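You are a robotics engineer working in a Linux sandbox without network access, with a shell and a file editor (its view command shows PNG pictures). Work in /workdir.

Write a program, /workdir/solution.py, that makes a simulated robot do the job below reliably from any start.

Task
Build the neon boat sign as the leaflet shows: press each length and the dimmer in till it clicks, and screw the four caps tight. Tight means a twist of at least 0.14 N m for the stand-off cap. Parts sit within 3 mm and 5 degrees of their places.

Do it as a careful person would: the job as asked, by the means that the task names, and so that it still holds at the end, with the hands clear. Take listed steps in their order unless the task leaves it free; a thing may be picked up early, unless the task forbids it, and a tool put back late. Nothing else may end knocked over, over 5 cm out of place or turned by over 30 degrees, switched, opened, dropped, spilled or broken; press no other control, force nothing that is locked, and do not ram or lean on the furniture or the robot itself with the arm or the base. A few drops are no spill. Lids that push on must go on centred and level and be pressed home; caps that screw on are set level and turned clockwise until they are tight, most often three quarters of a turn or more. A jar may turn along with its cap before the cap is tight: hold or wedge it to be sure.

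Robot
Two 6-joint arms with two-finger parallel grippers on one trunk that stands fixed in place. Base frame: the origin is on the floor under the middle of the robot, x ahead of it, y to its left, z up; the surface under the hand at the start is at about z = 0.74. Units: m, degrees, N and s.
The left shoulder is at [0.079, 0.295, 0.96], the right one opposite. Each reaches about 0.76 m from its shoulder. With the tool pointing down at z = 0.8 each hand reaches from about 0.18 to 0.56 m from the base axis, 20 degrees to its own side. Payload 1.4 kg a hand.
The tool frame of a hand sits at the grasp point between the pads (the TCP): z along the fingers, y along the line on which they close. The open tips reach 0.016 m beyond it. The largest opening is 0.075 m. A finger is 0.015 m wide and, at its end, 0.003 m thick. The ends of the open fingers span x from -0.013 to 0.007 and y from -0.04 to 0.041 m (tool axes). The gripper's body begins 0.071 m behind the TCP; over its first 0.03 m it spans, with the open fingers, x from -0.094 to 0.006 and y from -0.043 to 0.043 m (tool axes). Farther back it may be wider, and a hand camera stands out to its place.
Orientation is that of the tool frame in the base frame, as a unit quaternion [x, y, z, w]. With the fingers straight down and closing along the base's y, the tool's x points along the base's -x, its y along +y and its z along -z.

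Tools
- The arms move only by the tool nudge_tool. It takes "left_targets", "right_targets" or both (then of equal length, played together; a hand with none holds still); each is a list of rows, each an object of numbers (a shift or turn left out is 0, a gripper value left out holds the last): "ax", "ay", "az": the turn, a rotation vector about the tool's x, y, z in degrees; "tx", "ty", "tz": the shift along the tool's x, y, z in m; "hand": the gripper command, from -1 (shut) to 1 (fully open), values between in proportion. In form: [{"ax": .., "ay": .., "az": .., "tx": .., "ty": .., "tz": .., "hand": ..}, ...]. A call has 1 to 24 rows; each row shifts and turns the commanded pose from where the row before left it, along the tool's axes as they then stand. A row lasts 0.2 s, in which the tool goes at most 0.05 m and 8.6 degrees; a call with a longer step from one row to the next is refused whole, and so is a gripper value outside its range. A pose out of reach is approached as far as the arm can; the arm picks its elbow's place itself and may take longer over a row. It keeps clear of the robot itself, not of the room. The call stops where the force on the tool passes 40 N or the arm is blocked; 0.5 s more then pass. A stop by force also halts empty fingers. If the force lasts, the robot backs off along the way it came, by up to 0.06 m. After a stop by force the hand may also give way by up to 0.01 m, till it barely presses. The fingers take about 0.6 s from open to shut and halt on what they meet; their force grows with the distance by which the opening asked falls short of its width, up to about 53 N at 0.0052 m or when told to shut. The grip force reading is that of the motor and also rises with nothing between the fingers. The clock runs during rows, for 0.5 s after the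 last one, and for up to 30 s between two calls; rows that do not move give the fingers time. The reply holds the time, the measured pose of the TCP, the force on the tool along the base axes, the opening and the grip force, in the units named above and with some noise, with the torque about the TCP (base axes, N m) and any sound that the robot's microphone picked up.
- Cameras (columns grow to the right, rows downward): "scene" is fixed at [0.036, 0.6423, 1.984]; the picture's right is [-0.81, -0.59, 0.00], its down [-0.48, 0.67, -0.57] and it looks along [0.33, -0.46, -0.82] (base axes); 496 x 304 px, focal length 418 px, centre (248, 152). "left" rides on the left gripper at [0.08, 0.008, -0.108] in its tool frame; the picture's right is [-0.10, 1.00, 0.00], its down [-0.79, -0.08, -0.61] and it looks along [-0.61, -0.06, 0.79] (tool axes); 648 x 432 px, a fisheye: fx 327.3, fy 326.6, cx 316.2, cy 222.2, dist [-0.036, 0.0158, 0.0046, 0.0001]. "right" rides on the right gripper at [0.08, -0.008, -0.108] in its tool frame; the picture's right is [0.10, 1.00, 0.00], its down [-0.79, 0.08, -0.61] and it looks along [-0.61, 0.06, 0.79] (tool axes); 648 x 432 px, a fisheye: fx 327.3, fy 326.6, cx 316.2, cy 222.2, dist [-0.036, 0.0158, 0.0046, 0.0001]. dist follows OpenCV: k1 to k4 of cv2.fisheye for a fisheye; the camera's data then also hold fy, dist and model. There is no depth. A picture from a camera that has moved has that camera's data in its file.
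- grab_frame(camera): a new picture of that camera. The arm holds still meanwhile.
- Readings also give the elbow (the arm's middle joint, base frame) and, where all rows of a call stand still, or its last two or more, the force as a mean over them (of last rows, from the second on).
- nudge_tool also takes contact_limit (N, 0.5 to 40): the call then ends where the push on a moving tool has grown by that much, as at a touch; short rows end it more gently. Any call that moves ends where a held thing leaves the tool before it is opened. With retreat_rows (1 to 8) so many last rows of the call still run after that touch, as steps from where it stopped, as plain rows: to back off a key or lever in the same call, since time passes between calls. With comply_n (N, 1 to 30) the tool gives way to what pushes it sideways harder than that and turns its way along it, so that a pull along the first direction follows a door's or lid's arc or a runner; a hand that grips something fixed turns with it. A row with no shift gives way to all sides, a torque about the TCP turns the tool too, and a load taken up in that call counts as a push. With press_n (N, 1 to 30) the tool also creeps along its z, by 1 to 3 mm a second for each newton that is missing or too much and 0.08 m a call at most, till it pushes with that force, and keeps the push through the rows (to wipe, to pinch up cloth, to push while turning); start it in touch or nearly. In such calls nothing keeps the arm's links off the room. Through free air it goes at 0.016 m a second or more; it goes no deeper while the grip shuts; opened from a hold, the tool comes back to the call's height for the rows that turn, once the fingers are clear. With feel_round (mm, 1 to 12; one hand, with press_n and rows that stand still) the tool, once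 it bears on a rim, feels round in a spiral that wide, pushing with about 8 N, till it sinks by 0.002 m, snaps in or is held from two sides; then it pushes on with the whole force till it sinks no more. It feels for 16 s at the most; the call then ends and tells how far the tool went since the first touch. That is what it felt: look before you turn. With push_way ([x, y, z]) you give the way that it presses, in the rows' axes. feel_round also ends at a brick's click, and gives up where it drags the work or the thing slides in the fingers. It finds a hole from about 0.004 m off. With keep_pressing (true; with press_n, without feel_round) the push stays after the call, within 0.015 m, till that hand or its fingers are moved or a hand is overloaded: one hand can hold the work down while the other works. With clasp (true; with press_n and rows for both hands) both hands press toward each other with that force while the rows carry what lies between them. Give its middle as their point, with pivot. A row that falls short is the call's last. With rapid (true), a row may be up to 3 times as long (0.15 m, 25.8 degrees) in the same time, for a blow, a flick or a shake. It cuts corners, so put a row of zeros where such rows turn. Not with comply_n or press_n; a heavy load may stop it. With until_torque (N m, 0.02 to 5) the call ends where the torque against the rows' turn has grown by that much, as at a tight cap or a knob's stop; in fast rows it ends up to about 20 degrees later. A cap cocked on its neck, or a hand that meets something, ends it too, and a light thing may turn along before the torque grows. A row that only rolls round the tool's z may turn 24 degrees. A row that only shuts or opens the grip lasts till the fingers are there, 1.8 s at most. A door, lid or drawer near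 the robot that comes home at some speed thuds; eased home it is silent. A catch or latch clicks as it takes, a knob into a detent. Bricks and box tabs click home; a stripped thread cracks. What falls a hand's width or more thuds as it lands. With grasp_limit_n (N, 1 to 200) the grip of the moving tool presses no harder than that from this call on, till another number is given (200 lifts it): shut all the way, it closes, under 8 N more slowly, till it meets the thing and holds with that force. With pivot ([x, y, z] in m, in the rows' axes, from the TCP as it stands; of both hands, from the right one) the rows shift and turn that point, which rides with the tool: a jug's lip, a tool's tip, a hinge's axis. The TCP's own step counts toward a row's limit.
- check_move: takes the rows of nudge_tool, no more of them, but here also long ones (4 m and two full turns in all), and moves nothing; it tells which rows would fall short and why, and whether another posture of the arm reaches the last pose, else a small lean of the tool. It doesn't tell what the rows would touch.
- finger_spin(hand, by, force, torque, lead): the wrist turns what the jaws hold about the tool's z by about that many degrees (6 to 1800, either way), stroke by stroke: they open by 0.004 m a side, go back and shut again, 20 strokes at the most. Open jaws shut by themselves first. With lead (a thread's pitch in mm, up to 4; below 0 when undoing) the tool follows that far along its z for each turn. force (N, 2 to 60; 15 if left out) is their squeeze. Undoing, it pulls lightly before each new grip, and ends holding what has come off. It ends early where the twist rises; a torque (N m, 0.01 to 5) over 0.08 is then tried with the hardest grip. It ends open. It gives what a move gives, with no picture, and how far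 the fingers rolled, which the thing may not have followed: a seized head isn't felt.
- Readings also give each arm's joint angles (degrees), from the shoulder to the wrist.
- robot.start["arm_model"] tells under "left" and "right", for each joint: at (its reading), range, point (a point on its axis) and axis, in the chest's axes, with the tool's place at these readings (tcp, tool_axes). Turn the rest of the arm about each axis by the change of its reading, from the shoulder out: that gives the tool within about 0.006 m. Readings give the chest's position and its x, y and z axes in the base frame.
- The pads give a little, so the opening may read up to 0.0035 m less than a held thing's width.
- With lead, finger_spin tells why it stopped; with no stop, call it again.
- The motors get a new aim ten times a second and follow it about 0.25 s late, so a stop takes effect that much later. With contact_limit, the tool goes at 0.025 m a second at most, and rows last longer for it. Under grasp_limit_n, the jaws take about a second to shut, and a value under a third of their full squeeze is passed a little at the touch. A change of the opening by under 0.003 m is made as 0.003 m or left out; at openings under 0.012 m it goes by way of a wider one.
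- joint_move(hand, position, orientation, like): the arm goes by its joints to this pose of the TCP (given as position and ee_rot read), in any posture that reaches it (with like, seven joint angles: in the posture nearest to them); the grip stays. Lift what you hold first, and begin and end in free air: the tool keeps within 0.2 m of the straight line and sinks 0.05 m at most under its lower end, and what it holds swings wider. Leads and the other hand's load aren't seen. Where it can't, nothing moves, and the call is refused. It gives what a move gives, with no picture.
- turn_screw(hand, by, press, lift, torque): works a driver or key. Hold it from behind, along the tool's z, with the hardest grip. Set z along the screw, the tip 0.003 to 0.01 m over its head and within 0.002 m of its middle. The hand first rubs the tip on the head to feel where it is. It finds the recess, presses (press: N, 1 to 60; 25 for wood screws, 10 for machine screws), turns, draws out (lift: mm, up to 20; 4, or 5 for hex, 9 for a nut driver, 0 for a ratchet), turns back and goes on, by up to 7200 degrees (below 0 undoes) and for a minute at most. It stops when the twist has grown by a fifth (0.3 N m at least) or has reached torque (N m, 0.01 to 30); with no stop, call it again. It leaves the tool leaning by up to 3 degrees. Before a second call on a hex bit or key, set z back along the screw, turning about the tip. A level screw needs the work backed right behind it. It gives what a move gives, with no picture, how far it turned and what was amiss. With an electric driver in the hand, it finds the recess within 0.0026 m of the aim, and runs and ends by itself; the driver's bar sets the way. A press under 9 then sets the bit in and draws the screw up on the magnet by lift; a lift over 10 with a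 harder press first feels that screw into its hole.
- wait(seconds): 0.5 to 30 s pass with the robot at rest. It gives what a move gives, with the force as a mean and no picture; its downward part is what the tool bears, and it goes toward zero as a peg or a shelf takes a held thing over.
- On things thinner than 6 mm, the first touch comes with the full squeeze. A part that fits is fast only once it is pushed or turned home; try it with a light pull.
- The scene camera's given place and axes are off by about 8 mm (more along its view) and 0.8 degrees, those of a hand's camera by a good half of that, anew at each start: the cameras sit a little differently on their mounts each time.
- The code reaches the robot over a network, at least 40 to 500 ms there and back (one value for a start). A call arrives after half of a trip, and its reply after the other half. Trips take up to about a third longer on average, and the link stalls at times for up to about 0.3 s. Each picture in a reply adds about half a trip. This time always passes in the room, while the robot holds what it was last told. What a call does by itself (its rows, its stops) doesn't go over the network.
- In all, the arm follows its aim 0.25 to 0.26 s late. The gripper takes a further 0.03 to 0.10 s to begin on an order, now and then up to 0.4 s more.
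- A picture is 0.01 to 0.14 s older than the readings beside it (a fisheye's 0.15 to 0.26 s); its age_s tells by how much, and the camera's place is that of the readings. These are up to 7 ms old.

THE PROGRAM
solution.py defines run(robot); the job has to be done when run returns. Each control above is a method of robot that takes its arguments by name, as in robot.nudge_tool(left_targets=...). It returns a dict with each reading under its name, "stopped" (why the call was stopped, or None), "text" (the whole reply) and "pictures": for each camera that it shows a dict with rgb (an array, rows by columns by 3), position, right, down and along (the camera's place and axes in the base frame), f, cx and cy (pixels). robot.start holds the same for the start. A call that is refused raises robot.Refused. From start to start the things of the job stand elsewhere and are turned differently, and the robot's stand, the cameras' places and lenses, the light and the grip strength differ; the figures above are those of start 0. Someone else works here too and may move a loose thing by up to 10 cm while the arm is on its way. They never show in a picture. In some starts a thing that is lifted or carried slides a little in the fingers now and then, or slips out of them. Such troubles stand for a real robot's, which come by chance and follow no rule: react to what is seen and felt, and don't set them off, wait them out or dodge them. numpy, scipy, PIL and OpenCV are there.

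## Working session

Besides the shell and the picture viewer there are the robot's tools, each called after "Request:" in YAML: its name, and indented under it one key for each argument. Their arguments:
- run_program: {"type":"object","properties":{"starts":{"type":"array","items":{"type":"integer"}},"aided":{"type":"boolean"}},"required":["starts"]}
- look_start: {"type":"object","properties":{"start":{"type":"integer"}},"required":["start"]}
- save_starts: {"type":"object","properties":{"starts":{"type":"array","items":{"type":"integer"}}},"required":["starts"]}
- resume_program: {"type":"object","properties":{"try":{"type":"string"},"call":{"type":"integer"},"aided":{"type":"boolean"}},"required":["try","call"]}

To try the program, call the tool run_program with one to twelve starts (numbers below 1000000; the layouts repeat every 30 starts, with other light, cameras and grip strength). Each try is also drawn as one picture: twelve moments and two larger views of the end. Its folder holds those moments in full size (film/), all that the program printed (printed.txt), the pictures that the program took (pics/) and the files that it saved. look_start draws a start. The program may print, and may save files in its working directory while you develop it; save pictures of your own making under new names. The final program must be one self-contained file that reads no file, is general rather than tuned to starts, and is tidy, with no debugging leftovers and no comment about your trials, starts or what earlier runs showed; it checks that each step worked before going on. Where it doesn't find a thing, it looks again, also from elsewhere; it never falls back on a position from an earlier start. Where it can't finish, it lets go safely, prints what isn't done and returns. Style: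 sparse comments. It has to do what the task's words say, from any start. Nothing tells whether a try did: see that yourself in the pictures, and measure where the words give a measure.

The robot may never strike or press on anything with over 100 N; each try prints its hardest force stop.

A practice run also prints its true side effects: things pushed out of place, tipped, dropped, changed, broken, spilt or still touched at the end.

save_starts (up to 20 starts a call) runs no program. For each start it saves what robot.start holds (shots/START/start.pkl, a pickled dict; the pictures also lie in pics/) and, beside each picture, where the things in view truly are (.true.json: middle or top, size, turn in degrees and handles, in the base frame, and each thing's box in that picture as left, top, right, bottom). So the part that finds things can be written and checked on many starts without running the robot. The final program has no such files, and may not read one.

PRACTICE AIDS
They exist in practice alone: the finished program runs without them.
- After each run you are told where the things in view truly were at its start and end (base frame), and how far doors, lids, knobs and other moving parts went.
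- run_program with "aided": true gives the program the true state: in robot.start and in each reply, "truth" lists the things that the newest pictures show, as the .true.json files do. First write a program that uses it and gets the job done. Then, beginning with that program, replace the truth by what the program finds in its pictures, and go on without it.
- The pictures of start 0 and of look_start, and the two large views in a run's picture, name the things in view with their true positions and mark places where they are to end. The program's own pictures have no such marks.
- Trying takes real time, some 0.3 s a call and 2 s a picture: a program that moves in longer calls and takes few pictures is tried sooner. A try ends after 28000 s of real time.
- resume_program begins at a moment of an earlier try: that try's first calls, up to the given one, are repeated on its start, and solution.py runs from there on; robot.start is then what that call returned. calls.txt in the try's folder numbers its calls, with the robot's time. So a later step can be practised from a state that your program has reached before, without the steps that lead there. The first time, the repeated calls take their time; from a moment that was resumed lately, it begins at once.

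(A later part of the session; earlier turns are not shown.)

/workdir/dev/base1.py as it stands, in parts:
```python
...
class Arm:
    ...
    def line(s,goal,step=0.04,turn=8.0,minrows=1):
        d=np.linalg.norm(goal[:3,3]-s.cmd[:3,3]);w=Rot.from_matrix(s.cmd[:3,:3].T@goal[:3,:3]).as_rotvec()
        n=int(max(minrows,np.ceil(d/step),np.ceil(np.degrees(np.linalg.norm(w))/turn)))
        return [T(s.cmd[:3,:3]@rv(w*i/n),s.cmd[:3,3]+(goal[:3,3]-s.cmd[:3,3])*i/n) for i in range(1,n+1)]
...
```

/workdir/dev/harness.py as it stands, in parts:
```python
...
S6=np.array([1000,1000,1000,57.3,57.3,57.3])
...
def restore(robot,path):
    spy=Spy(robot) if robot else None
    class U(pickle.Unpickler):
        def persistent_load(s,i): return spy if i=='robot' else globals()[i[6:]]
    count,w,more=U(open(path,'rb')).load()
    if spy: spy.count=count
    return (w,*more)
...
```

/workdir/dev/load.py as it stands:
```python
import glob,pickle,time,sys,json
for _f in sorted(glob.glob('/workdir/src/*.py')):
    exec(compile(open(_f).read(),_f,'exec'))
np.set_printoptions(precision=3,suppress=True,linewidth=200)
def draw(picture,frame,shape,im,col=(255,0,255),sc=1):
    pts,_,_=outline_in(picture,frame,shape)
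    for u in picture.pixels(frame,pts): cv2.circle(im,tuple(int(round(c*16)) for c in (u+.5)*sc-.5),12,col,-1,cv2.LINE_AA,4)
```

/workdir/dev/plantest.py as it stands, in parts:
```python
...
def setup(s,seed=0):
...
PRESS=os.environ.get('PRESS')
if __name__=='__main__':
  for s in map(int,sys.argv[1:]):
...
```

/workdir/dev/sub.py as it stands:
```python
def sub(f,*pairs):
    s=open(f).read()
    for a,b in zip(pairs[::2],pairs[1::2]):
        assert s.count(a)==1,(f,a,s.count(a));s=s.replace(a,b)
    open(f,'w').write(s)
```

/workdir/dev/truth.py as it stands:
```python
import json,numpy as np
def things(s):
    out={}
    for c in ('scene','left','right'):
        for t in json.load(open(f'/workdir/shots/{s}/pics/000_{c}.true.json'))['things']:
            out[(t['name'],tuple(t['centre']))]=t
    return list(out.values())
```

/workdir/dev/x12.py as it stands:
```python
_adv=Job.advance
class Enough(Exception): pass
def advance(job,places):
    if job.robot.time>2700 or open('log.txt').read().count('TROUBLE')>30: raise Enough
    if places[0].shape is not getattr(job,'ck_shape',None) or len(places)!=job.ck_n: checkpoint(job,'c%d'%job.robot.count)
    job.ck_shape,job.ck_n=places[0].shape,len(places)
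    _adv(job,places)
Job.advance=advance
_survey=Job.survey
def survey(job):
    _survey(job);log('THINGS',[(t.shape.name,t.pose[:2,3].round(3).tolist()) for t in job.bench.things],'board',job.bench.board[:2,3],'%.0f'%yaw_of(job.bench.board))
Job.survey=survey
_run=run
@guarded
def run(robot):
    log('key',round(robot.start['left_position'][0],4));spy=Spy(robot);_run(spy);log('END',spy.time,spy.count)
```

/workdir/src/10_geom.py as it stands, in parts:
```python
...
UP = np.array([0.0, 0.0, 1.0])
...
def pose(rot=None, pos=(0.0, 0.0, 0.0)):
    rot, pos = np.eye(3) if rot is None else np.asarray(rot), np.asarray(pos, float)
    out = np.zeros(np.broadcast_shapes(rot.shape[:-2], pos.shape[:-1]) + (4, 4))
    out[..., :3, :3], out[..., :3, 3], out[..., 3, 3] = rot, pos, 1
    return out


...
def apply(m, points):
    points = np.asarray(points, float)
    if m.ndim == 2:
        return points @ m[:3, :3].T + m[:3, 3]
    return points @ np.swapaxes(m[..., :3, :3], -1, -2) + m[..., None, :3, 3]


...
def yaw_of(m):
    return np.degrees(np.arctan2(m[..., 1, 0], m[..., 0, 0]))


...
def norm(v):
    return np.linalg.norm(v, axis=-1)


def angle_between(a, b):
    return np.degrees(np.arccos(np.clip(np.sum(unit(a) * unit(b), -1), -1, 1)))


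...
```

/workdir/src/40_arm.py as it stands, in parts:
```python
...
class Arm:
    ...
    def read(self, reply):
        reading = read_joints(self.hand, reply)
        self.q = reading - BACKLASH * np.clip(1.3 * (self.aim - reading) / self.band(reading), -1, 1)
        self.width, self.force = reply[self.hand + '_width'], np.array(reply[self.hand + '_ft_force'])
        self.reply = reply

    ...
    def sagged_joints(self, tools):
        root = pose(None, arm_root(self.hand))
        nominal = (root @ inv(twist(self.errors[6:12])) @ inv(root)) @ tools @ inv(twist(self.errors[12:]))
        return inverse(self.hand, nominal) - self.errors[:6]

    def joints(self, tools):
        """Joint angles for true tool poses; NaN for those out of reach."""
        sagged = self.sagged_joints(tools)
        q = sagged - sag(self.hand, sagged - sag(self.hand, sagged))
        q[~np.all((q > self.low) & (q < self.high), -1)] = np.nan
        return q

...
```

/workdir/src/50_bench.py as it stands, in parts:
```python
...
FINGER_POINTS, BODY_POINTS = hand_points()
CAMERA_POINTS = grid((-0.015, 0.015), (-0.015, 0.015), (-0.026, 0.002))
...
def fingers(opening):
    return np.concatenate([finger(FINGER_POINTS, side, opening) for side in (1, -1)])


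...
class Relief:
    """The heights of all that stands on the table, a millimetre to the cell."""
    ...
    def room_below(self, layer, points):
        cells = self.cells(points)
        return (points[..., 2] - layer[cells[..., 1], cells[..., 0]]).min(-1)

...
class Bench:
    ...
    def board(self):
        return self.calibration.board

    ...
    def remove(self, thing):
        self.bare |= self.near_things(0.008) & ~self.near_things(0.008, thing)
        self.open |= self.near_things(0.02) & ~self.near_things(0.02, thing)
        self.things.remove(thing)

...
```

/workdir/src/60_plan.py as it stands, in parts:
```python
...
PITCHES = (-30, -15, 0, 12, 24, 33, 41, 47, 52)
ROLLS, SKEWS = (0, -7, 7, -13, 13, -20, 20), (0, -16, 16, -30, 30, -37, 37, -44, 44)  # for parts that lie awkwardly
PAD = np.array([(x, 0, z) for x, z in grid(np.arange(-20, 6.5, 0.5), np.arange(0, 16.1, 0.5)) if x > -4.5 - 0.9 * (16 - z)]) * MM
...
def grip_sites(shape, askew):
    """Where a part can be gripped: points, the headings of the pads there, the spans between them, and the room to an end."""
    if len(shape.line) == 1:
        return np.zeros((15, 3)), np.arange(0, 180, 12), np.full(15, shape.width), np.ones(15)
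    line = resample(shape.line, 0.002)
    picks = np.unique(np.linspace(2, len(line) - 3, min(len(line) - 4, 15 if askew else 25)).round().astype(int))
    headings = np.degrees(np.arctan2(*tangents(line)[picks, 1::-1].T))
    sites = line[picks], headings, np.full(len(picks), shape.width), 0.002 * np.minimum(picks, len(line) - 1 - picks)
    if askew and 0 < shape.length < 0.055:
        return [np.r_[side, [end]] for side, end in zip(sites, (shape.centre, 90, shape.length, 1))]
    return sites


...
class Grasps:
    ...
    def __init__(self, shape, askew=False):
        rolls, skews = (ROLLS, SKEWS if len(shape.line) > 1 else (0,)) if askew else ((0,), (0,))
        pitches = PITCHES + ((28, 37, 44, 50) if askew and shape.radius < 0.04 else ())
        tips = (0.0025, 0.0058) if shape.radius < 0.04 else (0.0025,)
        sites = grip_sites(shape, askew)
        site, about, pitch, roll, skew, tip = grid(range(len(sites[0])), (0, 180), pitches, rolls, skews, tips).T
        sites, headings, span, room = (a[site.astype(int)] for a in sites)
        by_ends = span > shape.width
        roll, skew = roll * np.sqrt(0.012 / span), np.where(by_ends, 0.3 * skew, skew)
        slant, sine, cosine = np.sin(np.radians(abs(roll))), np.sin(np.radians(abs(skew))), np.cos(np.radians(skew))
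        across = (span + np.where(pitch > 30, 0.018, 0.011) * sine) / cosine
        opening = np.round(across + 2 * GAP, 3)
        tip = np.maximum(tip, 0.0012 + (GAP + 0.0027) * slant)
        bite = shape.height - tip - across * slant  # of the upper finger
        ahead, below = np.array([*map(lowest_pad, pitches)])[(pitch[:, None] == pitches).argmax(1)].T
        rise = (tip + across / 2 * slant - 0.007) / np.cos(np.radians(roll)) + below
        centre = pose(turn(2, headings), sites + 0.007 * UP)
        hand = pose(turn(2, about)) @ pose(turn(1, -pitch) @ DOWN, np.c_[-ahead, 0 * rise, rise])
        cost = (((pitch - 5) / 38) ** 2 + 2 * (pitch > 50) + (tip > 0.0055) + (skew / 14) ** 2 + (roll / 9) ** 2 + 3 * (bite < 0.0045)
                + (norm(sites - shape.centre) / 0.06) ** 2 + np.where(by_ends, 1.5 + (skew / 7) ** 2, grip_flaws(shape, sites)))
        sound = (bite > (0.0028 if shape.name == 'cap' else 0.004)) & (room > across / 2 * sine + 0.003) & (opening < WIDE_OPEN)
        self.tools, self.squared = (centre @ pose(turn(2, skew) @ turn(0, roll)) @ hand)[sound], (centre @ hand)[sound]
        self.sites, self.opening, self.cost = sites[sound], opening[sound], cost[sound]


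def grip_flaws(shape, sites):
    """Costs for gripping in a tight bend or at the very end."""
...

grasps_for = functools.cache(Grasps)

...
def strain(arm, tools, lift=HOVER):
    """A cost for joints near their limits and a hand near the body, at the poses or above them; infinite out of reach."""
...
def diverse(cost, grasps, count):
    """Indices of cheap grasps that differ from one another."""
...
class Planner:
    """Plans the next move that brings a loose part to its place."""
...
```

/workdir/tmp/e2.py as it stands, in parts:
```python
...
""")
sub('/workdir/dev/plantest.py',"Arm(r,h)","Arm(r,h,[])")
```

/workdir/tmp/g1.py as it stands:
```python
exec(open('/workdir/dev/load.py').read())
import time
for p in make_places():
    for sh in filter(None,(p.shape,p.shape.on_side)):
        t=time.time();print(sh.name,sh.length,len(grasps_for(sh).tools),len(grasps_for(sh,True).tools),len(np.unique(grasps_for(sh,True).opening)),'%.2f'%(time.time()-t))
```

```bash
cd /workdir; python3 tmp/far.py 2>&1 | tail -22; ls runs/026_start17/ | head -30; grep -n "deck\|LOST" runs/026_start17/log.txt | cut -c1-200 | head -30
```

```text
0 wave d606 a84 Ainf r10:0.1 s44:0.1 s54:0.2
1 hull d217 a48 Ainf r10:5.0 s44:11.0 s54:inf | pennant_ d158 a66 A6.8 r10:2.4 s44:1.5 s54:inf end:2.5
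8 mast_ d296 a40 A16.1 r10:5.0 s44:14.1 s54:inf | gull d660 a84 Ainf r10:0.0 s44:inf s54:0.1
9 pennant_ d283 a72 A11.8 r10:5.1 s44:inf s54:inf end:inf
14 wave d155 a88 Ainf r10:5.9 s44:8.6 s54:3.4 | gull d225 a64 A3.3 r10:0.1 s44:0.1 s54:0.1
15 sun d720 a85 Ainf r10:1.2 s44:inf s54:inf
17 deck li_ d662 a73 Ainf r10:inf s44:1.8 s54:0.9
19 horizon_ d706 a55 Ainf r10:0.8 s44:0.1 s54:2.0
20 sun d698 a12 Ainf r10:0.0 s44:inf s54:inf
21 gull d281 a89 A4.7 r10:1.3 s44:4.9 s54:inf
22 pennant_ d696 a62 Ainf r10:inf s44:inf s54:inf end:inf
23 wave d204 a47 Ainf r10:8.6 s44:16.1 s54:inf
24 wave d204 a50 A5.2 r10:0.0 s44:0.6 s54:3.0
26 long gl_ d654 a88 Ainf r10:inf s44:0.1 s54:0.6 | dimmer d651 a71 Ainf r10:inf s44:inf s54:inf end:0.4
28 mast_ d160 a85 A14.5 r10:6.2 s44:5.3 s54:inf
calls.pkl
calls.txt
ck_c1044.pkl
ck_c105.pkl
ck_c130.pkl
ck_c194.pkl
ck_c216.pkl
ck_c329.pkl
ck_c369.pkl
ck_c414.pkl
ck_c516.pkl
ck_c52.pkl
ck_c543.pkl
ck_c596.pkl
ck_c649.pkl
ck_c688.pkl
ck_c711.pkl
ck_c801.pkl
ck_c81.pkl
ck_c889.pkl
film
film.png
log.txt
pics
printed.txt
solution.py
start.pkl
4:THINGS [('pennant', [0.399, 0.419]), ('long gleam', [0.466, 0.435]), ('jib', [0.592, 0.427]), ('deck line', [0.711, 0.183]), ('dimmer', [0.484, 0.333]), ('mainsail', [0.546, 0.218]), ('short gleam',
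74:  spot 44 deck line 53 0.85 sd 0.9 [-0.41  0.45 -0.61 -0.05  0.01  0.31]
75:MOVE deck line left cost 20.1 carry [0.37 0.5 ] from [0.71 0.18 0.74] to [-0.06 -0.04] hold [-37.18  -8.25  22.76] tilt 45 t 301.9 call 132
77:  spot 45 deck line 64 0.96 sd 1.3 [ 0.68  0.97 -0.72 -0.   -0.   -0.74]
81:TROUBLE the fingers have missed the deck line 
82:MOVE deck line left cost 20.3 carry [0.37 0.5 ] from [0.71 0.18 0.74] to [-0.06 -0.04] hold [45.78 -7.92 23.39] tilt 38 t 332.8 call 145
84:  spot 47 deck line 67 1.00 sd 2.3 [ 0.89  4.44 -0.4   0.   -0.01 -4.73]
87:TROUBLE the fingers have missed the deck line 
88:MOVE deck line left cost 21.8 carry [0.37 0.5 ] from [0.72 0.18 0.74] to [-0.06 -0.04] hold [45.78 -7.92 23.39] tilt 38 t 353.6 call 154
90:  spot 49 deck line 67 1.00 sd 2.1 [ 0.76  2.06  0.11 -0.    0.01  2.83]
93:TROUBLE the deck line has moved 
94:MOVE deck line left cost 24.2 carry [0.37 0.5 ] from [0.72 0.18 0.74] to [-0.06 -0.04] hold [ 8.4  -9.04 24.09] tilt 45 t 363.9 call 158
97:  spot 51 deck line 63 0.94 sd 1.8 [ 2.43 -6.58 -5.27 -0.02 -0.03  0.64]
99:TROUBLE the deck line has moved 
100:MOVE deck line left cost 22.3 carry [0.37 0.5 ] from [0.71 0.18 0.74] to [-0.06 -0.04] hold [33.78 -7.92 23.39] tilt 38 t 382.4 call 167
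102:  spot 53 deck line 67 1.00 sd 2.0 [-2.31  7.78  0.61 -0.    0.02 -0.73]
106:TROUBLE the fingers have missed the deck line 
107:MOVE deck line left cost 25.4 carry [0.37 0.5 ] from [0.72 0.18 0.74] to [-0.06 -0.04] hold [38.89 -9.38 23.42] tilt 50 t 411.0 call 180
109:  spot 55 deck line 64 0.96 sd 1.3 [-5.93  3.77 -0.09 -0.02 -0.03 -2.84]
111:TROUBLE the deck line has moved 
112:MOVE deck line left cost 26.7 carry [0.32 0.05] from [0.72 0.18 0.74] to [-0.06 -0.04] hold [20.4  -9.04 24.09] tilt 45 t 424.3 call 185
114:  spot 57 deck line 65 0.97 sd 1.9 [ 3.63 -0.24  0.55 -0.02  0.06 -0.57]
117:TROUBLE the fingers have missed the deck line 
```

```bash
cd /workdir; cat > tmp/g2.py <<'E'
exec(open('/workdir/dev/plantest.py').read().split("if __name__")[0])
def desc(G,i):
    T,Q=G.tools[i],G.squared[i];R=T[:3,:3]@Q[:3,:3].T
    return 'site %.0f op %.0f pitch %.0f skew %.0f roll %.0f c %.1f'%(G.sites[i,0]*1000,G.opening[i]*1000,angle_between(Q[:3,2],-UP),yaw_of(R),np.degrees(np.arcsin(T[2,1])),G.cost[i])
for s,name in((17,'deck line'),(22,'pennant'),(26,'long gleam'),(26,'dimmer'),(19,'horizon'),(28,'mast'),(8,'mast')):
    bench,arms=setup(s);th=[t for t in bench.things if t.shape.name==name][0];place=[p for p in bench.places if p.shape.name==name][0]
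    for t in list(bench.things):
        if [p.shape for p in bench.places].index(t.shape.upright)<bench.places.index(place): bench.things.remove(t)
    pl=Planner(bench,arms,th,place);G=grasps_for(th.shape,True)
    for arm,p in zip(arms,pl.picks):
        st=strain(arm,th.pose@G.tools)
        print(s,name,arm.hand,np.isfinite(st).sum(),np.isfinite(p).sum(),[(desc(G,i),'%.1f'%p[i],arm.joints(th.pose@G.tools[i]).round(0)) for i in diverse(p,G,2)])
E
python3 tmp/g2.py
```

```text
17 deck line left 104 0 []
17 deck line right 0 0 []
22 pennant left 17 8 [('site 0 op 47 pitch 52 skew 5 roll 8 c 6.3', '8.0', array([-10.,  83., -58.,  14., -16.,  22.])), ('site 0 op 48 pitch 50 skew 9 roll 8 c 8.7', '11.7', array([-11.,  85., -63.,  18., -11.,  19.]))]
22 pennant right 0 0 []
26 long gleam left 58 55 [('site 0 op 47 pitch 50 skew -44 roll -6 c 11.8', '12.4', array([-10.,  77., -49.,  22.,  33., -41.])), ('site -18 op 47 pitch 50 skew 44 roll 6 c 12.1', '13.2', array([  2.,  78., -52.,  24., -35.,  43.]))]
26 long gleam right 0 0 []
26 dimmer left 739 18 [('site 0 op 61 pitch 41 skew -5 roll -3 c 3.1', '3.7', array([-24.,  75., -48.,  22.,   7., -14.])), ('site 0 op 61 pitch 41 skew -5 roll -6 c 3.5', '3.8', array([-23.,  74., -46.,  20.,   4., -15.]))]
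26 dimmer right 82 0 []
19 horizon left 0 0 []
19 horizon right 25 3 [('site 38 op 47 pitch 47 skew -44 roll -6 c 12.0', '14.6', array([-18.,  82., -60.,  20.,   6., -15.])), ('site 38 op 47 pitch 52 skew -44 roll 6 c 14.3', '15.3', array([-21.,  81., -54.,  13.,  18.,  -7.]))]
28 mast left 679 136 [('site 0 op 33 pitch 15 skew -30 roll 12 c 6.5', '11.7', array([ 18.,  27.,  47.,  36.,  -2., -44.])), ('site 0 op 33 pitch 15 skew 30 roll -12 c 6.5', '11.8', array([-11.,  26.,  48.,  35.,   4.,  50.]))]
28 mast right 38 0 []
8 mast left 515 91 [('site 0 op 28 pitch 0 skew 16 roll -12 c 3.0', '11.5', array([-61.,  49.,  -5.,  46., -12.,   6.])), ('site -66 op 24 pitch 24 skew 0 roll -12 c 3.4', '12.6', array([-62.,  44.,   5.,  21., -19.,  15.]))]
8 mast right 1028 90 [('site -66 op 24 pitch 33 skew 0 roll 12 c 3.7', '12.1', array([ 31.,  20.,  52.,  14.,  35., -61.])), ('site -56 op 28 pitch 12 skew -16 roll 12 c 3.9', '12.5', array([ 43.,  23.,  42.,  22.,  17., -37.]))]
```

```bash
cd /workdir; cat > tmp/g3.py <<'E'
exec(open('/workdir/tmp/g2.py').read().split("for s,name")[0])
s,name=17,'deck line'
bench,arms=setup(s);th=[t for t in bench.things if t.shape.name==name][0];place=[p for p in bench.places if p.shape.name==name][0]
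print([(t.shape.name,t.pose[:2,3]) for t in bench.things if norm(t.pose[:3,3]-th.pose[:3,3])<.2],th.pose[:3,3],yaw_of(th.pose),bench.board[:2,3])
G=grasps_for(th.shape,True);arm=arms[0];R=Relief(bench);st=strain(arm,th.pose@G.tools);out=[]
for i in np.flatnonzero(np.isfinite(st)):
    T=th.pose@G.tools[i];b=apply(T,np.r_[BODY_POINTS,apply(arm.mount,CAMERA_POINTS)]);f=apply(T,fingers(G.opening[i]))
    out.append((min(R.room_below(R.fine,f),R.room_below(R.coarse,b)-.005),desc(G,i),'st %.1f'%st[i],'fing %.1f body %.1f'%(1000*R.room_below(R.fine,f),1000*R.room_below(R.coarse,b)-5)))
for o in sorted(out)[::-1][:25]: print(o[1:])
E
python3 tmp/g3.py
```

```text
[('deck line', array([0.712, 0.185])), ('mainsail', array([0.544, 0.22 ]))] [0.712 0.185 0.74 ] -117.0 [ 0.509 -0.038]
('site -34 op 47 pitch 47 skew -44 roll -6 c 12.2', 'st 1.0', 'fing 1.4 body 0.4')
('site 28 op 47 pitch 41 skew -44 roll -6 c 11.5', 'st 2.6', 'fing 1.5 body -3.0')
('site 34 op 47 pitch 41 skew -44 roll -6 c 11.6', 'st 2.2', 'fing 1.5 body -9.7')
('site -28 op 47 pitch 47 skew -44 roll -6 c 12.1', 'st 0.8', 'fing 1.4 body -9.9')
('site -20 op 47 pitch 47 skew -44 roll -6 c 11.9', 'st 0.5', 'fing 1.4 body -12.4')
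('site -14 op 47 pitch 47 skew -44 roll -6 c 11.9', 'st 0.4', 'fing 1.4 body -12.4')
('site -34 op 47 pitch 52 skew -44 roll -6 c 14.5', 'st 0.0', 'fing 1.4 body -14.1')
('site -34 op 47 pitch 52 skew -44 roll 0 c 14.0', 'st 0.4', 'fing 1.4 body -15.7')
('site 0 op 47 pitch 47 skew -44 roll -6 c 11.6', 'st 0.2', 'fing 1.4 body -20.4')
('site -6 op 47 pitch 47 skew -44 roll -6 c 11.8', 'st 0.3', 'fing 1.4 body -20.4')
('site -34 op 41 pitch 47 skew -37 roll -6 c 9.3', 'st 3.0', 'fing 1.4 body -20.8')
('site -28 op 41 pitch 47 skew -37 roll -6 c 9.2', 'st 2.4', 'fing 1.4 body -20.8')
('site -20 op 41 pitch 47 skew -37 roll -6 c 9.1', 'st 1.8', 'fing 1.4 body -20.8')
('site -14 op 41 pitch 47 skew -37 roll -6 c 9.0', 'st 1.5', 'fing 1.4 body -20.8')
('site 20 op 37 pitch 47 skew -30 roll -6 c 6.4', 'st 3.3', 'fing 1.4 body -21.0')
('site 6 op 47 pitch 47 skew -44 roll -6 c 11.8', 'st 0.2', 'fing 1.4 body -22.9')
('site 20 op 47 pitch 47 skew -44 roll -6 c 11.7', 'st 0.1', 'fing 1.4 body -22.9')
('site 14 op 47 pitch 47 skew -44 roll -6 c 11.6', 'st 0.1', 'fing 1.4 body -22.9')
('site 20 op 47 pitch 47 skew -44 roll 0 c 11.2', 'st 1.1', 'fing 0.6 body -22.9')
('site 0 op 47 pitch 47 skew -44 roll 0 c 11.1', 'st 1.8', 'fing 0.6 body -22.9')
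('site -6 op 47 pitch 47 skew -44 roll 0 c 11.4', 'st 2.1', 'fing 0.6 body -22.9')
('site 6 op 41 pitch 47 skew -37 roll -6 c 9.0', 'st 0.8', 'fing 1.4 body -23.2')
('site 0 op 41 pitch 47 skew -37 roll -6 c 8.7', 'st 1.0', 'fing 1.4 body -23.2')
('site -6 op 41 pitch 47 skew -37 roll -6 c 9.0', 'st 1.2', 'fing 1.4 body -23.2')
('site 34 op 47 pitch 47 skew -44 roll -6 c 11.9', 'st 0.1', 'fing 1.4 body -24.0')
```

```bash
cd /workdir; python3 - <<'E'
import sys;sys.path.insert(0,'/workdir/dev')
from sub import sub
sub('/workdir/src/60_plan.py',"        pitches = PITCHES + ((28, 37, 44, 50) if askew and shape.radius < 0.04 else ())\n","        pitches = PITCHES + (28, 37, 44, 50) * askew\n","15 if askew else 25","19 if askew else 25")
E
python3 dev/build.py dev/harness.py dev/x12.py; cat dev/an.py | head -30; cat > tmp/g4.py <<'E'
exec(open('/workdir/dev/an.py').read())
def desc(G,i):
    T,Q=G.tools[i],G.squared[i];R=T[:3,:3]@Q[:3,:3].T
    return 'site %.0f op %.0f pitch %.0f skew %.0f roll %.0f c %.1f'%(G.sites[i,0]*1000,G.opening[i]*1000,angle_between(Q[:3,2],-UP),yaw_of(R),np.degrees(np.arcsin(T[2,1])),G.cost[i])
def fix(job):
    for p in job.bench.places:
        for sh in filter(None,(p.shape,p.shape.on_side)): sh.length=0 if sh.line[:,1].any() else np.ptp(sh.line[:,0])
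    for t in job.bench.things: t.carries=0
    return job
if __name__=='__main__':
  for s,name in((17,'deck line'),(22,'pennant'),(26,'long gleam'),(28,'mast'),(8,'mast')):
    for f in sorted(glob.glob('/workdir/runs/026_start%d/ck_c*.pkl'%s),key=lambda f:int(f.split('_c')[-1][:-4])):
        job=fix(restore(None,f)[0])
        if job.ck_shape.name==name if hasattr(job,'ck_shape') else 0: break
        keep=job
    job=keep;bench=job.bench;arms=list(job.arms.values());th=[t for t in bench.things if t.shape.name==name][0];place=[p for p in bench.places if p.shape.name==name][0]
    pl=Planner(bench,arms,th,place);G=grasps_for(th.shape,True)
    for arm,p in zip(arms,pl.picks):
        st=strain(arm,th.pose@G.tools)
        print(s,name,th.pose[:2,3],arm.hand,np.isfinite(st).sum(),np.isfinite(p).sum(),[(desc(G,i),'%.1f'%p[i],arm.joints(th.pose@G.tools[i]).round(0)) for i in diverse(p,G,2)])
E
python3 tmp/g4.py; python3 dev/plantest.py 17
```

```text
2412 lines
exec(open('/workdir/dev/load.py').read())
import os
_src=open('/workdir/dev/harness.py').read().replace("open('log.txt','w')","sys.stdout");exec(_src)
def load_run(d):
    shots,calls=pickle.load(open(f'/workdir/runs/{d}/calls.pkl','rb'))
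    files=sorted(glob.glob(f'/workdir/runs/{d}/pics/*.png'),key=lambda f:int(os.path.basename(f).split('_')[0]))
    files=[f for f in files if not os.path.basename(f).startswith('000')][-len(shots):]
    for s,f in zip(shots,files): s['file']=f
    return shots,calls
def pic(s):
    j=json.load(open(s['file'][:-3]+'json'));j['rgb']=cv2.imread(s['file'])[...,::-1].copy()
    p=Picture(j,s['gain'],s['mount'],s['width']);p.q,p.hand=s['q'],s['hand'];p.place(s['tool']);p.raw=j['rgb'][...,::-1].copy();return p
def sheet(ims,cols,out='/workdir/tmp/m.png'):
    ims=list(ims);ims+=[ims[0]*0]*(-len(ims)%cols)
    cv2.imwrite(out,np.vstack([np.hstack(ims[i:i+cols]) for i in range(0,len(ims),cols)]))
def crop(p,solids=(),box=(190,450,32,312),sc=1.3,text=''):
    im=cv2.resize(p.raw,None,fx=sc,fy=sc,interpolation=cv2.INTER_CUBIC)
    for i,(f,s) in enumerate(solids): draw(p,f,s,im,[(255,0,255),(0,255,255),(0,0,255)][i%3],sc)
    x0,x1,y0,y1=(int(v*sc) for v in box);im=im[y0:y1,x0:x1][::-1,::-1].copy()
    cv2.putText(im,text,(4,14),0,.5,(0,255,255),1);return im
17 deck line [0.71 0.18] left 144 0 []
17 deck line [0.71 0.18] right 0 0 []
22 pennant [0.74 0.15] left 0 0 []
22 pennant [0.74 0.15] right 0 0 []
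26 long gleam [0.71 0.26] left 196 132 [('site 24 op 38 pitch 50 skew -37 roll -13 c 10.6', '11.4', array([ -7.,  78., -50.,  22.,  32., -47.])), ('site -24 op 38 pitch 50 skew 37 roll 13 c 10.6', '12.4', array([  1.,  81., -56.,  28., -36.,  53.]))]
26 long gleam [0.71 0.26] right 0 0 []
28 mast [0.22 0.31] left 1050 319 [('site 52 op 33 pitch 30 skew 30 roll -12 c 7.9', '9.4', array([-7., 37., 41., 43., 19., 56.])), ('site 22 op 33 pitch 15 skew -30 roll 12 c 6.7', '10.3', array([ 20.,  29.,  43.,  40.,   1., -38.]))]
28 mast [0.22 0.31] right 4 0 []
8 mast [ 0.22 -0.06] left 1690 524 [('site -58 op 24 pitch 0 skew -0 roll -12 c 2.6', '6.1', array([-64.,  68., -40.,  69.,  -9.,  18.])), ('site -36 op 28 pitch 12 skew 16 roll -12 c 3.6', '6.8', array([-61.,  47.,  -1.,  35., -11.,   2.]))]
8 mast [ 0.22 -0.06] right 519 0 []
17 28 12s wave:r1 wave:r1 hull:l1 deck:NONE mast:l1 penn:lR>l8/16 jib:lM>l1 main:lM>r1 hori:rM>rR>r1 sun:r3 long:lR>l2 shor:lR>l2 gull:rM>r4s gull:r3s dimm:l2 cap:r0:142 cap:r1:105 cap:r0:135 cap:rM>l1:90
```

```bash
cd /workdir; python3 - <<'E'
import sys;sys.path.insert(0,'/workdir/dev')
from sub import sub
sub('/workdir/src/60_plan.py',"(28, 37, 44, 50) * askew","(28, 37, 44, 50, 54) * askew",
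"ROLLS, SKEWS = (0, -7, 7, -13, 13, -20, 20), (0, -16, 16, -30, 30, -37, 37, -44, 44)  # for parts that lie awkwardly",
"ROLLS, SKEWS = (0, -7, 7, -13, 13, -20, 20), (0, -16, 16, -30, 30, -40, 40, -49, 49, -57, 57)  # for parts that lie awkwardly",
"""        return [np.r_[side, [end]] for side, end in zip(sites, (shape.centre, 90, shape.length, 1))]
""","""        ends = np.outer((0, -1, 1), (0, shape.width / 2 - 0.003, 0)), [90] * 3, [shape.length] * 3, [1] * 3
        return [np.concatenate(both) for both in zip(sites, ends)]
""",
"np.where(by_ends, 1.5 + (skew / 7) ** 2, grip_flaws(shape, sites)))","np.where(by_ends, 1.5 + 2 * sites.any(1) + (skew / 7) ** 2, grip_flaws(shape, sites)))",
"grasps_for = functools.cache(Grasps)","grasps_for = functools.lru_cache(4)(Grasps)")
E
python3 dev/build.py dev/harness.py dev/x12.py; python3 tmp/g4.py; python3 dev/plantest.py 17 22; python3 tmp/g1.py | awk '{print}' | sort -k1,1 -u
```

```text
2413 lines
17 deck line [0.71 0.18] left 307 6 [('site -26 op 53 pitch 47 skew -49 roll -6 c 14.4', '15.5', array([-10.,  79., -53.,  20.,  14., -20.])), ('site -32 op 53 pitch 47 skew -49 roll -6 c 14.2', '15.7', array([-10.,  80., -55.,  21.,  14., -20.]))]
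17 deck line [0.71 0.18] right 0 0 []
22 pennant [0.74 0.15] left 5 0 []
22 pennant [0.74 0.15] right 0 0 []
26 long gleam [0.71 0.26] left 502 183 [('site 8 op 40 pitch 50 skew -40 roll -13 c 11.7', '12.1', array([ -8.,  76., -46.,  20.,  31., -46.])), ('site -22 op 40 pitch 50 skew 40 roll 13 c 12.0', '12.8', array([  1.,  78., -50.,  24., -34.,  50.]))]
26 long gleam [0.71 0.26] right 0 0 []
28 mast [0.22 0.31] left 1192 301 [('site 52 op 33 pitch 30 skew 30 roll -12 c 7.9', '9.4', array([-7., 37., 41., 43., 19., 56.])), ('site 22 op 33 pitch 15 skew -30 roll 12 c 6.7', '10.3', array([ 20.,  29.,  43.,  40.,   1., -38.]))]
28 mast [0.22 0.31] right 24 0 []
8 mast [ 0.22 -0.06] left 2076 514 [('site -58 op 24 pitch 0 skew -0 roll -12 c 2.6', '6.1', array([-64.,  68., -40.,  69.,  -9.,  18.])), ('site -36 op 28 pitch 12 skew 16 roll -12 c 3.6', '6.8', array([-61.,  47.,  -1.,  35., -11.,   2.]))]
8 mast [ 0.22 -0.06] right 691 0 []
17 30 13s wave:r1 wave:r1 hull:l1 deck:lM19>lR>l0 mast:l1 penn:lR>l8/16 jib:lM>l1 main:lM>r1 hori:rM>rR>r1 sun:r3 long:lR>l2 shor:lR>l2 gull:rM>r4s gull:r3s dimm:l2 cap:r0:142 cap:r1:105 cap:r0:135 cap:rM>l1:90
22 30 15s wave:r1 wave:r2 hull:r1 deck:r1 mast:lR>lM>r0 penn:lM13>lR>r6/10 jib:lM>l2 main:r2 hori:rM>lR>r1 sun:r1 long:lR>lM>r1 shor:lR>lM>r2 gull:r5s gull:r3s dimm:l2 cap:r0:142 cap:r1:75 cap:r0:142 cap:r2:52
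deck line 0.10400000000000001 450 24964 9 0.08
gull 0 900 37192 9 0.17
horizon 0.112 450 25204 9 0.08
hull 0 450 26484 9 0.09
jib 0 450 25972 9 0.08
long gleam 0.07200000000000001 900 39656 9 0.17
mainsail 0 450 26292 9 0.09
mast 0.14 450 25828 9 0.08
pennant 0.036000000000000004 540 32744 15 0.17
short gleam 0.04 612 36952 16 0.19
sun 0 450 25588 9 0.08
wave 0 450 25396 9 0.10Traceback (most recent call last):
  File "/workdir/tmp/g1.py", line 5, in <module>
    t=time.time();print(sh.name,sh.length,len(grasps_for(sh).tools),len(grasps_for(sh,True).tools),len(np.unique(grasps_for(sh,True).opening)),'%.2f'%(time.time()-t))
                                                                        ~~~~~~~~~~^^^^^^^^^
  File "/workdir/src/60_plan.py", line 54, in __init__
    + (norm(sites - shape.centre) / 0.06) ** 2 + np.where(by_ends, 1.5 + 2 * sites.any(1) + (skew / 7) ** 2, grip_flaws(shape, sites)))
                                                                                                             ~~~~~~~~~~^^^^^^^^^^^^^^
  File "/workdir/src/60_plan.py", line 67, in grip_flaws
    bend = np.array([angle_between(along[n][0], along[n][-1]) for n in near])
                                   ~~~~~~~~^^^
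IndexError: index 0 is out of bounds for axis 0 with size 0
```

```bash
cd /workdir; python3 - <<'E'
import sys;sys.path.insert(0,'/workdir/dev')
from sub import sub
sub('/workdir/src/60_plan.py',"(0, shape.width / 2 - 0.003, 0)","(0, 0.3 * shape.width - 0.0002, 0)")
E
cat > tmp/g5.py <<'E'
exec(open('/workdir/tmp/g4.py').read().split("if __name__")[0])
s,name=22,'pennant'
for f in sorted(glob.glob('/workdir/runs/026_start%d/ck_c*.pkl'%s),key=lambda f:int(f.split('_c')[-1][:-4])):
    job=fix(restore(None,f)[0])
    if job.ck_shape.name==name if hasattr(job,'ck_shape') else 0: break
    keep=job
job=keep;bench=job.bench;arm=job.arms['left'];th=[t for t in bench.things if t.shape.name==name][0]
print(th.pose[:3,3],yaw_of(th.pose),bench.board[:2,3],arm.errors[:6],arm.errors[6:]*np.tile(S6,2))
R=Relief(bench);G=grasps_for(th.shape,True);T=th.pose@G.tools
q=arm.sagged_joints(T)
for i in np.flatnonzero(np.isfinite(q[:,2])):
    b=apply(T[i],np.r_[BODY_POINTS,apply(arm.mount,CAMERA_POINTS)]);f=apply(T[i],fingers(G.opening[i]))
    if R.room_below(R.coarse,b)>-.005: print(desc(G,i),G.sites[i,1],q[i].round(0),'fing %.1f body %.1f'%(1000*R.room_below(R.fine,f),1000*R.room_below(R.coarse,b)-5))
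E
python3 tmp/g5.py; python3 tmp/g1.py | tail -6
```

```text
[0.74 0.15 0.74] -130.867017201062 [ 0.52 -0.17] [-0.11  0.12 -0.14 -3.78  0.47  0.02] [-13.11   0.11  -3.35  -0.03  -0.84  -0.17  -0.59   1.45  -2.97   0.14  -0.17  -0.17]
site 0 op 51 pitch 54 skew 15 roll 8 c 14.4 0.0 [-12.  88. -66.  18.  -8.  15.] fing 1.2 body -3.6
gull 0 900 37192 9 0.00
dimmer 0.05 792 31600 14 0.37
cap 0.0 540 4200 1 0.01
cap 0.0 540 4200 1 0.00
cap 0.0 540 4200 1 0.00
cap 0.0 540 4200 1 0.00
```

```bash
cd /workdir; cat >> tmp/g5.py <<'E'
print(np.unique(G.sites,axis=0)*1000, th.shape.length, th.shape.width)
for i in np.flatnonzero(np.isfinite(q[:,2])):
    b=apply(T[i],np.r_[BODY_POINTS,apply(arm.mount,CAMERA_POINTS)]);f=apply(T[i],fingers(G.opening[i]))
    print(desc(G,i),G.sites[i,1],q[i].round(0),'fing %.1f body %.1f'%(1000*R.room_below(R.fine,f),1000*R.room_below(R.coarse,b)-5),b[b[:,2].argmin()])
E
python3 tmp/g5.py; sed -n 12,25p src/60_plan.py
```

```text
[0.74 0.15 0.74] -130.867017201062 [ 0.52 -0.17] [-0.11  0.12 -0.14 -3.78  0.47  0.02] [-13.11   0.11  -3.35  -0.03  -0.84  -0.17  -0.59   1.45  -2.97   0.14  -0.17  -0.17]
site 0 op 51 pitch 54 skew 15 roll 8 c 14.4 0.0 [-12.  88. -66.  18.  -8.  15.] fing 1.2 body -3.6
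[[-14.    0.    0. ]
 [-12.    0.    0. ]
 [-10.    0.    0. ]
 [ -8.    0.    0. ]
 [ -6.    0.    0. ]
 [ -4.    0.    0. ]
 [ -2.    0.    0. ]
 [ -0.   -4.3  -0. ]
 [  0.    0.    0. ]
 [  0.    4.3   0. ]
 [  2.    0.    0. ]
 [  4.    0.    0. ]
 [  6.    0.    0. ]
 [  8.    0.    0. ]
 [ 10.    0.    0. ]
 [ 12.    0.    0. ]
 [ 14.    0.    0. ]] 0.036000000000000004 0.015
site 0 op 52 pitch 54 skew 17 roll 4 c 12.8 0.0 [-11.  91. -72.  22.  -8.  11.] fing 1.7 body -15.3 [0.58 0.22 0.74]
site 0 op 48 pitch 54 skew 9 roll 8 c 10.9 0.0 [-10.  92. -74.  23. -13.  19.] fing 1.3 body -18.8 [0.59 0.24 0.74]
site 0 op 50 pitch 54 skew 12 roll 8 c 12.5 0.0 [-11.  89. -68.  20. -10.  16.] fing 1.2 body -18.7 [0.58 0.23 0.74]
site 0 op 51 pitch 54 skew 15 roll 8 c 14.4 0.0 [-12.  88. -66.  18.  -8.  15.] fing 1.2 body -3.6 [0.58 0.23 0.74]
site -0 op 51 pitch 52 skew 15 roll 8 c 16.2 -0.0043 [-12.  92. -75.  26.  -7.  15.] fing 1.2 body -12.3 [0.6  0.21 0.75]
site -0 op 51 pitch 54 skew 15 roll 0 c 13.7 -0.0043 [-10.  92. -74.  24. -13.  10.] fing 5.5 body -18.0 [0.58 0.23 0.74]
site -0 op 52 pitch 54 skew 17 roll 0 c 14.6 -0.0043 [-10.  89. -68.  20. -11.   8.] fing 2.2 body -18.9 [0.57 0.22 0.74]
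site -0 op 52 pitch 54 skew 17 roll 0 c 15.6 -0.0043 [-10.  89. -67.  20. -11.   8.] fing 5.5 body -15.6 [0.57 0.22 0.74]
site -0 op 50 pitch 54 skew 12 roll 4 c 11.0 -0.0043 [-10.  89. -66.  19. -13.  14.] fing 1.7 body -19.9 [0.58 0.24 0.74]
site -0 op 51 pitch 54 skew 15 roll 4 c 12.9 -0.0043 [-11.  87. -63.  18. -10.  12.] fing 1.7 body -19.9 [0.58 0.23 0.74]
site -0 op 52 pitch 54 skew 17 roll 4 c 14.8 -0.0043 [-11.  86. -62.  16.  -8.  11.] fing 1.7 body -15.3 [0.57 0.22 0.74]
site -0 op 47 pitch 54 skew 5 roll 8 c 8.5 -0.0043 [ -9.  89. -68.  21. -17.  22.] fing 1.2 body -18.9 [0.59 0.26 0.74]
site -0 op 48 pitch 54 skew 9 roll 8 c 12.9 -0.0043 [-10.  87. -62.  17. -13.  19.] fing 1.3 body -18.8 [0.58 0.24 0.74]
site -0 op 50 pitch 54 skew 12 roll 8 c 14.5 -0.0043 [-11.  86. -60.  16. -10.  17.] fing 1.2 body -18.7 [0.58 0.24 0.74]
site -0 op 51 pitch 54 skew 15 roll 8 c 16.4 -0.0043 [-11.  85. -59.  15.  -8.  15.] fing 1.2 body -18.6 [0.58 0.23 0.74]
def grip_sites(shape, askew):
    """Where a part can be gripped: points, the headings of the pads there, the spans between them, and the room to an end."""
    if len(shape.line) == 1:
        return np.zeros((15, 3)), np.arange(0, 180, 12), np.full(15, shape.width), np.ones(15)
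    line = resample(shape.line, 0.002)
    picks = np.unique(np.linspace(2, len(line) - 3, min(len(line) - 4, 19 if askew else 25)).round().astype(int))
    headings = np.degrees(np.arctan2(*tangents(line)[picks, 1::-1].T))
    sites = line[picks], headings, np.full(len(picks), shape.width), 0.002 * np.minimum(picks, len(line) - 1 - picks)
    if askew and 0 < shape.length < 0.055:
        ends = np.outer((0, -1, 1), (0, 0.3 * shape.width - 0.0002, 0)), [90] * 3, [shape.length] * 3, [1] * 3
        return [np.concatenate(both) for both in zip(sites, ends)]
    return sites
```

```bash
cd /workdir; for s in 8 11 26 17; do n=$(grep -n "does not go into" runs/026_start$s/log.txt | head -1 | cut -d: -f1); echo "== $s"; head -$n runs/026_start$s/log.txt | tac | sed '/^MOVE/q' | tac | grep -v "^  board\|^  ways\|^  spot\|^  close\|^  hold" | cut -c1-215; done
```

```text
== 8
MOVE jib left cost 1.1 seat None from [0.6  0.3  0.74] to [-0.11  0.03] hold [-12.13 -12.96  19.19] tilt 33 t 2109.8 call 1091
  grip miss [-1.61 -0.47  0.67  1.52  0.84  0.04]
  hover miss [ 0.33 -0.51  0.84 -0.31 -0.11  0.06] worst 0.8
  off [-1.16 -0.31 -1.01 -0.31  0.77  0.78  0.67  0.57  8.03  7.82  8.04  7.92] F [-1.9  1.3  5.8] [([0.427, 0.016, 0.784], -87.0, 1)]
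  hover miss [ 0.06 -0.26 -0.93 -0.14  0.23 -0.04] worst 0.8
  off [ 0.03 -0.34 -0.03 -0.34 -0.02 -0.02  0.02  0.07  7.93  7.42  7.88  7.51] F [-2.2  1.   4.8] [([0.427, 0.015, 0.784], -88.0, 1)]
  hover miss [-0.32  0.52  0.05 -0.18  0.14 -0.05] worst 0.7
  off [-0.36 -0.38 -0.36 -0.38 -1.1  -1.1  -1.09 -1.09  7.62  7.52  7.58  7.48] F [-1.7  2.6  4.2] [([0.425, 0.015, 0.784], -87.0, 1)]
  hover miss [ 0.76 -0.41  0.67  0.55  0.39 -0.02] worst 0.9
  off [1.72 2.22 1.81 2.22 0.87 0.87 0.81 0.75 8.47 7.88 8.26 7.66] F [-2.3  2.2  4.6] [([0.427, 0.013, 0.784], -87.0, 1)]
  hover miss [-0.11 -0.56  0.11 -0.02 -0.48 -0.22] worst 1.4
  off [-1.48 -1.35 -1.45 -1.35 -1.58 -1.58 -1.6  -1.61  7.39  7.39  7.38  7.37] F [-2.1  2.3  4.5] [([0.425, 0.016, 0.783], -87.0, 1)]
  hover miss [ 1.07 -0.31  2.58  0.73  0.73 -0.13] worst 1.3
  off [1.46 2.71 1.68 2.72 4.27 4.3  4.13 3.99 9.36 7.67 8.94 7.42] F [-3.6  2.6  5.6] [([0.43, 0.012, 0.785], -87.0, 2)]
TROUBLE the jib does not go into its place 
== 11
MOVE short gleam left cost 1.9 seat None from [0.46 0.45 0.74] to [ 0.11 -0.08] hold [ 6.5   0.   19.19] tilt 33 t 1244.8 call 592
  grip miss [-4.08  5.64 -0.79  1.53  1.69  0.88]
  hover miss [ 0.42  0.87 -4.79 -0.12  2.28  1.02] worst 1.7
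  off [-0.33 -0.33 -0.33  3.18  2.54  2.86 13.62 13.43 13.53] F [0.7 0.2 1.5] []
  hover miss [ 1.6   1.33 -4.02 -1.22  2.44 -0.45] worst 2.8
  off [-2.51 -2.52 -2.52 -1.27 -1.06 -1.17  9.41  8.47  8.94] F [-6.5  7.2  1.5] []
  hover miss [-1.52  2.34 -7.22  0.48  2.88  0.16] worst 2.5
  off [ 1.53  1.53  1.53  0.03 -0.28 -0.13 10.86 10.84 10.85] F [-1.5  0.9  1.7] []
  hover miss [ 0.32  2.03 -6.14  0.77  2.99 -0.1 ] worst 2.8
  off [ 1.8   1.8   1.8  -1.37 -1.25 -1.31 12.06 12.15 12.1 ] F [ 2.2 -0.8  2.7] []
  hover miss [ 0.8   2.57 -8.05 -0.78  4.47 -0.29] worst 2.8
  off [-1.24 -1.25 -1.24 -0.42 -0.28 -0.35 11.99 11.01 11.5 ] F [-1.6  2.   1.2] []
  hover miss [ 0.82  2.12 -6.45  0.06  5.48 -0.84] worst 2.6
  off [ 5.69  5.68  5.69  0.46  1.    0.73 14.62 14.25 14.44] F [-0.6  0.7  3.5] []
TROUBLE the short gleam does not go into its place 
== 26
MOVE short gleam left cost 3.0 seat None from [0.42 0.35 0.74] to [ 0.11 -0.08] hold [16.57 -0.   18.51] tilt 41 t 1441.1 call 581
  grip miss [ 0.57  0.35  0.85 -0.76  0.06  0.11]
  hover miss [ 0.55  0.71 -1.88 -1.92  2.72 -0.98] worst 1.5
  off [0.46 0.48 0.47 1.27 0.6  0.93 8.99 9.98 9.48] F [-6.   7.   5.1] []
  hover miss [ 1.07  1.75 -0.28 -2.11  2.32 -1.5 ] worst 1.9
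  off [-1.65 -1.61 -1.63  2.02  0.52  1.27  9.06 10.03  9.55] F [-1.1  1.2  4.4] []
  hover miss [ 1.24 -0.02 -0.06 -1.68  2.4  -1.17] worst 1.2
  off [-0.61 -0.6  -0.6   1.91  0.92  1.41  8.87  9.55  9.21] F [-4.   6.1  3.5] []
  hover miss [ 1.9  -0.57  4.65 -0.67  1.91 -0.67] worst 1.4
  off [ 2.91  2.91  2.91  0.25 -0.19  0.03  8.73  8.74  8.73] F [-6.7  8.5  3.8] []
  hover miss [ 0.5   0.57 -1.03 -1.49  2.69 -0.11] worst 1.3
  off [-2.14 -2.13 -2.13  1.07  0.59  0.83  8.85  9.76  9.3 ] F [-2.9  4.5  3.8] []
  hover miss [ 1.11  0.61 -1.01 -0.06  2.75 -0.06] worst 1.3
  off [3.22 3.22 3.22 0.67 0.36 0.52 8.83 8.58 8.7 ] F [-0.6  0.6  3.1] []
TROUBLE the short gleam does not go into its place 
== 17
MOVE dimmer left cost 1.8 seat None from [0.48 0.33 0.74] to [-0.15  0.06] hold [ 5.5   0.   19.19] tilt 33 t 1642.4 call 711
  grip miss [-0.2   0.79  0.14  0.02 -0.01 -0.24]
  SLID [-7.91  0.94  3.81  0.3   2.95  0.54]
  hover miss [-0.49  1.93  0.2  -0.85 -1.16  0.18] worst 3.3
  off [0.87 0.87 0.87 1.75 1.75 1.75 9.74 9.57 9.65] F [-5.2  2.   4.8] [([0.572, 0.111, 0.786], 90.0, 3)]
  hover miss [ 0.72 -0.1   2.77 -0.62 -1.6  -1.01] worst 1.3
  off [ 0.4  -0.43 -0.02 -3.53 -3.56 -3.54 10.9   9.34 10.12] F [-5.5  2.   5.8] [([0.567, 0.112, 0.786], 91.0, 2)]
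  hover miss [-1.34  0.24 -1.   -1.6  -1.07  0.42] worst 1.4
  off [-0.87 -0.37 -0.62  0.88  0.88  0.88  9.6   9.48  9.54] F [-6.2  2.5  4.3] [([0.571, 0.112, 0.786], 90.0, 3)]
  hover miss [-0.98  0.99 -2.03 -1.13 -0.07 -0.35] worst 1.3
  off [0.52 0.41 0.46 3.29 3.29 3.29 9.35 9.53 9.44] F [-6.3  3.1  4.9] [([0.573, 0.112, 0.785], 91.0, 4)]
  hover miss [-0.71  0.27  1.07 -1.57 -1.81 -0.2 ] worst 1.0
  off [ 0.04 -0.33 -0.14 -1.31 -1.32 -1.32 10.35  9.44  9.89] F [-6.9  2.6  4.9] [([0.569, 0.112, 0.785], 91.0, 3)]
  hover miss [-0.07  0.58  0.09 -1.31  0.39  0.6 ] worst 0.7
  SLID [ 0.3  -0.1  -0.17 -0.45 -0.93  0.02]
  off [0.62 0.76 0.69 4.79 4.78 4.78 8.81 9.68 9.24] F [-9.1  2.9  5.6] [([0.575, 0.112, 0.785], 90.0, 4)]
TROUBLE the dimmer does not go into its place 
```

```bash
cd /workdir; grep -h -B3 "^CAP\|^INSPECT\|^END" runs/026_start{1,5,10,20,28}/log.txt | grep "stroke" | grep -v "^CAP" | cut -c1-150 | head -40; for s in 1 28; do grep "  stroke" runs/026_start$s/log.txt | awk '{printf "%s%s ", $2, ($3=="True"?"*":"")} END {print ""}'; done; grep -n "cap" runs/026_start1/printed.txt | head; ls runs/026_start1
```

```text
  stroke 9 True sum 1069 pic 293 h -0.5 (1.00) w 23.8 M [-0.13, -0.03, -0.16] board [ 393.15 -174.04] -175.6 t 2684.1
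  stroke 4 True sum 1101 pic 257 h -1.4 (1.00) w 23.9 M [0.08, 0.07, -0.32] board [376.24 -28.54] 97.9 t 2673.6
142 142 142 142 142 142 143 98* 11* 135 135 135 135 135 135 135 132* 16* 142 142 142 21* 142 135 135 135 102* 3* 60 60 60 60 60 60 40* 60 60 60 59 60 60 59 60 60 60 60 10* 9* 
142 142 142 142 142 142 142 85* 24* 142 143 142 142 142 142 142 103* 12* 142 142 142 142 142 125* 129* 115* 6* 134 135 135 135 135 135 135 135 25* 4* 
calls.pkl
calls.txt
ck_c106.pkl
ck_c1060.pkl
ck_c144.pkl
ck_c227.pkl
ck_c263.pkl
ck_c356.pkl
ck_c384.pkl
ck_c409.pkl
ck_c447.pkl
ck_c483.pkl
ck_c52.pkl
ck_c526.pkl
ck_c604.pkl
ck_c640.pkl
ck_c699.pkl
ck_c724.pkl
ck_c80.pkl
ck_c832.pkl
ck_c923.pkl
film
film.png
log.txt
pics
printed.txt
solution.py
start.pkl
```

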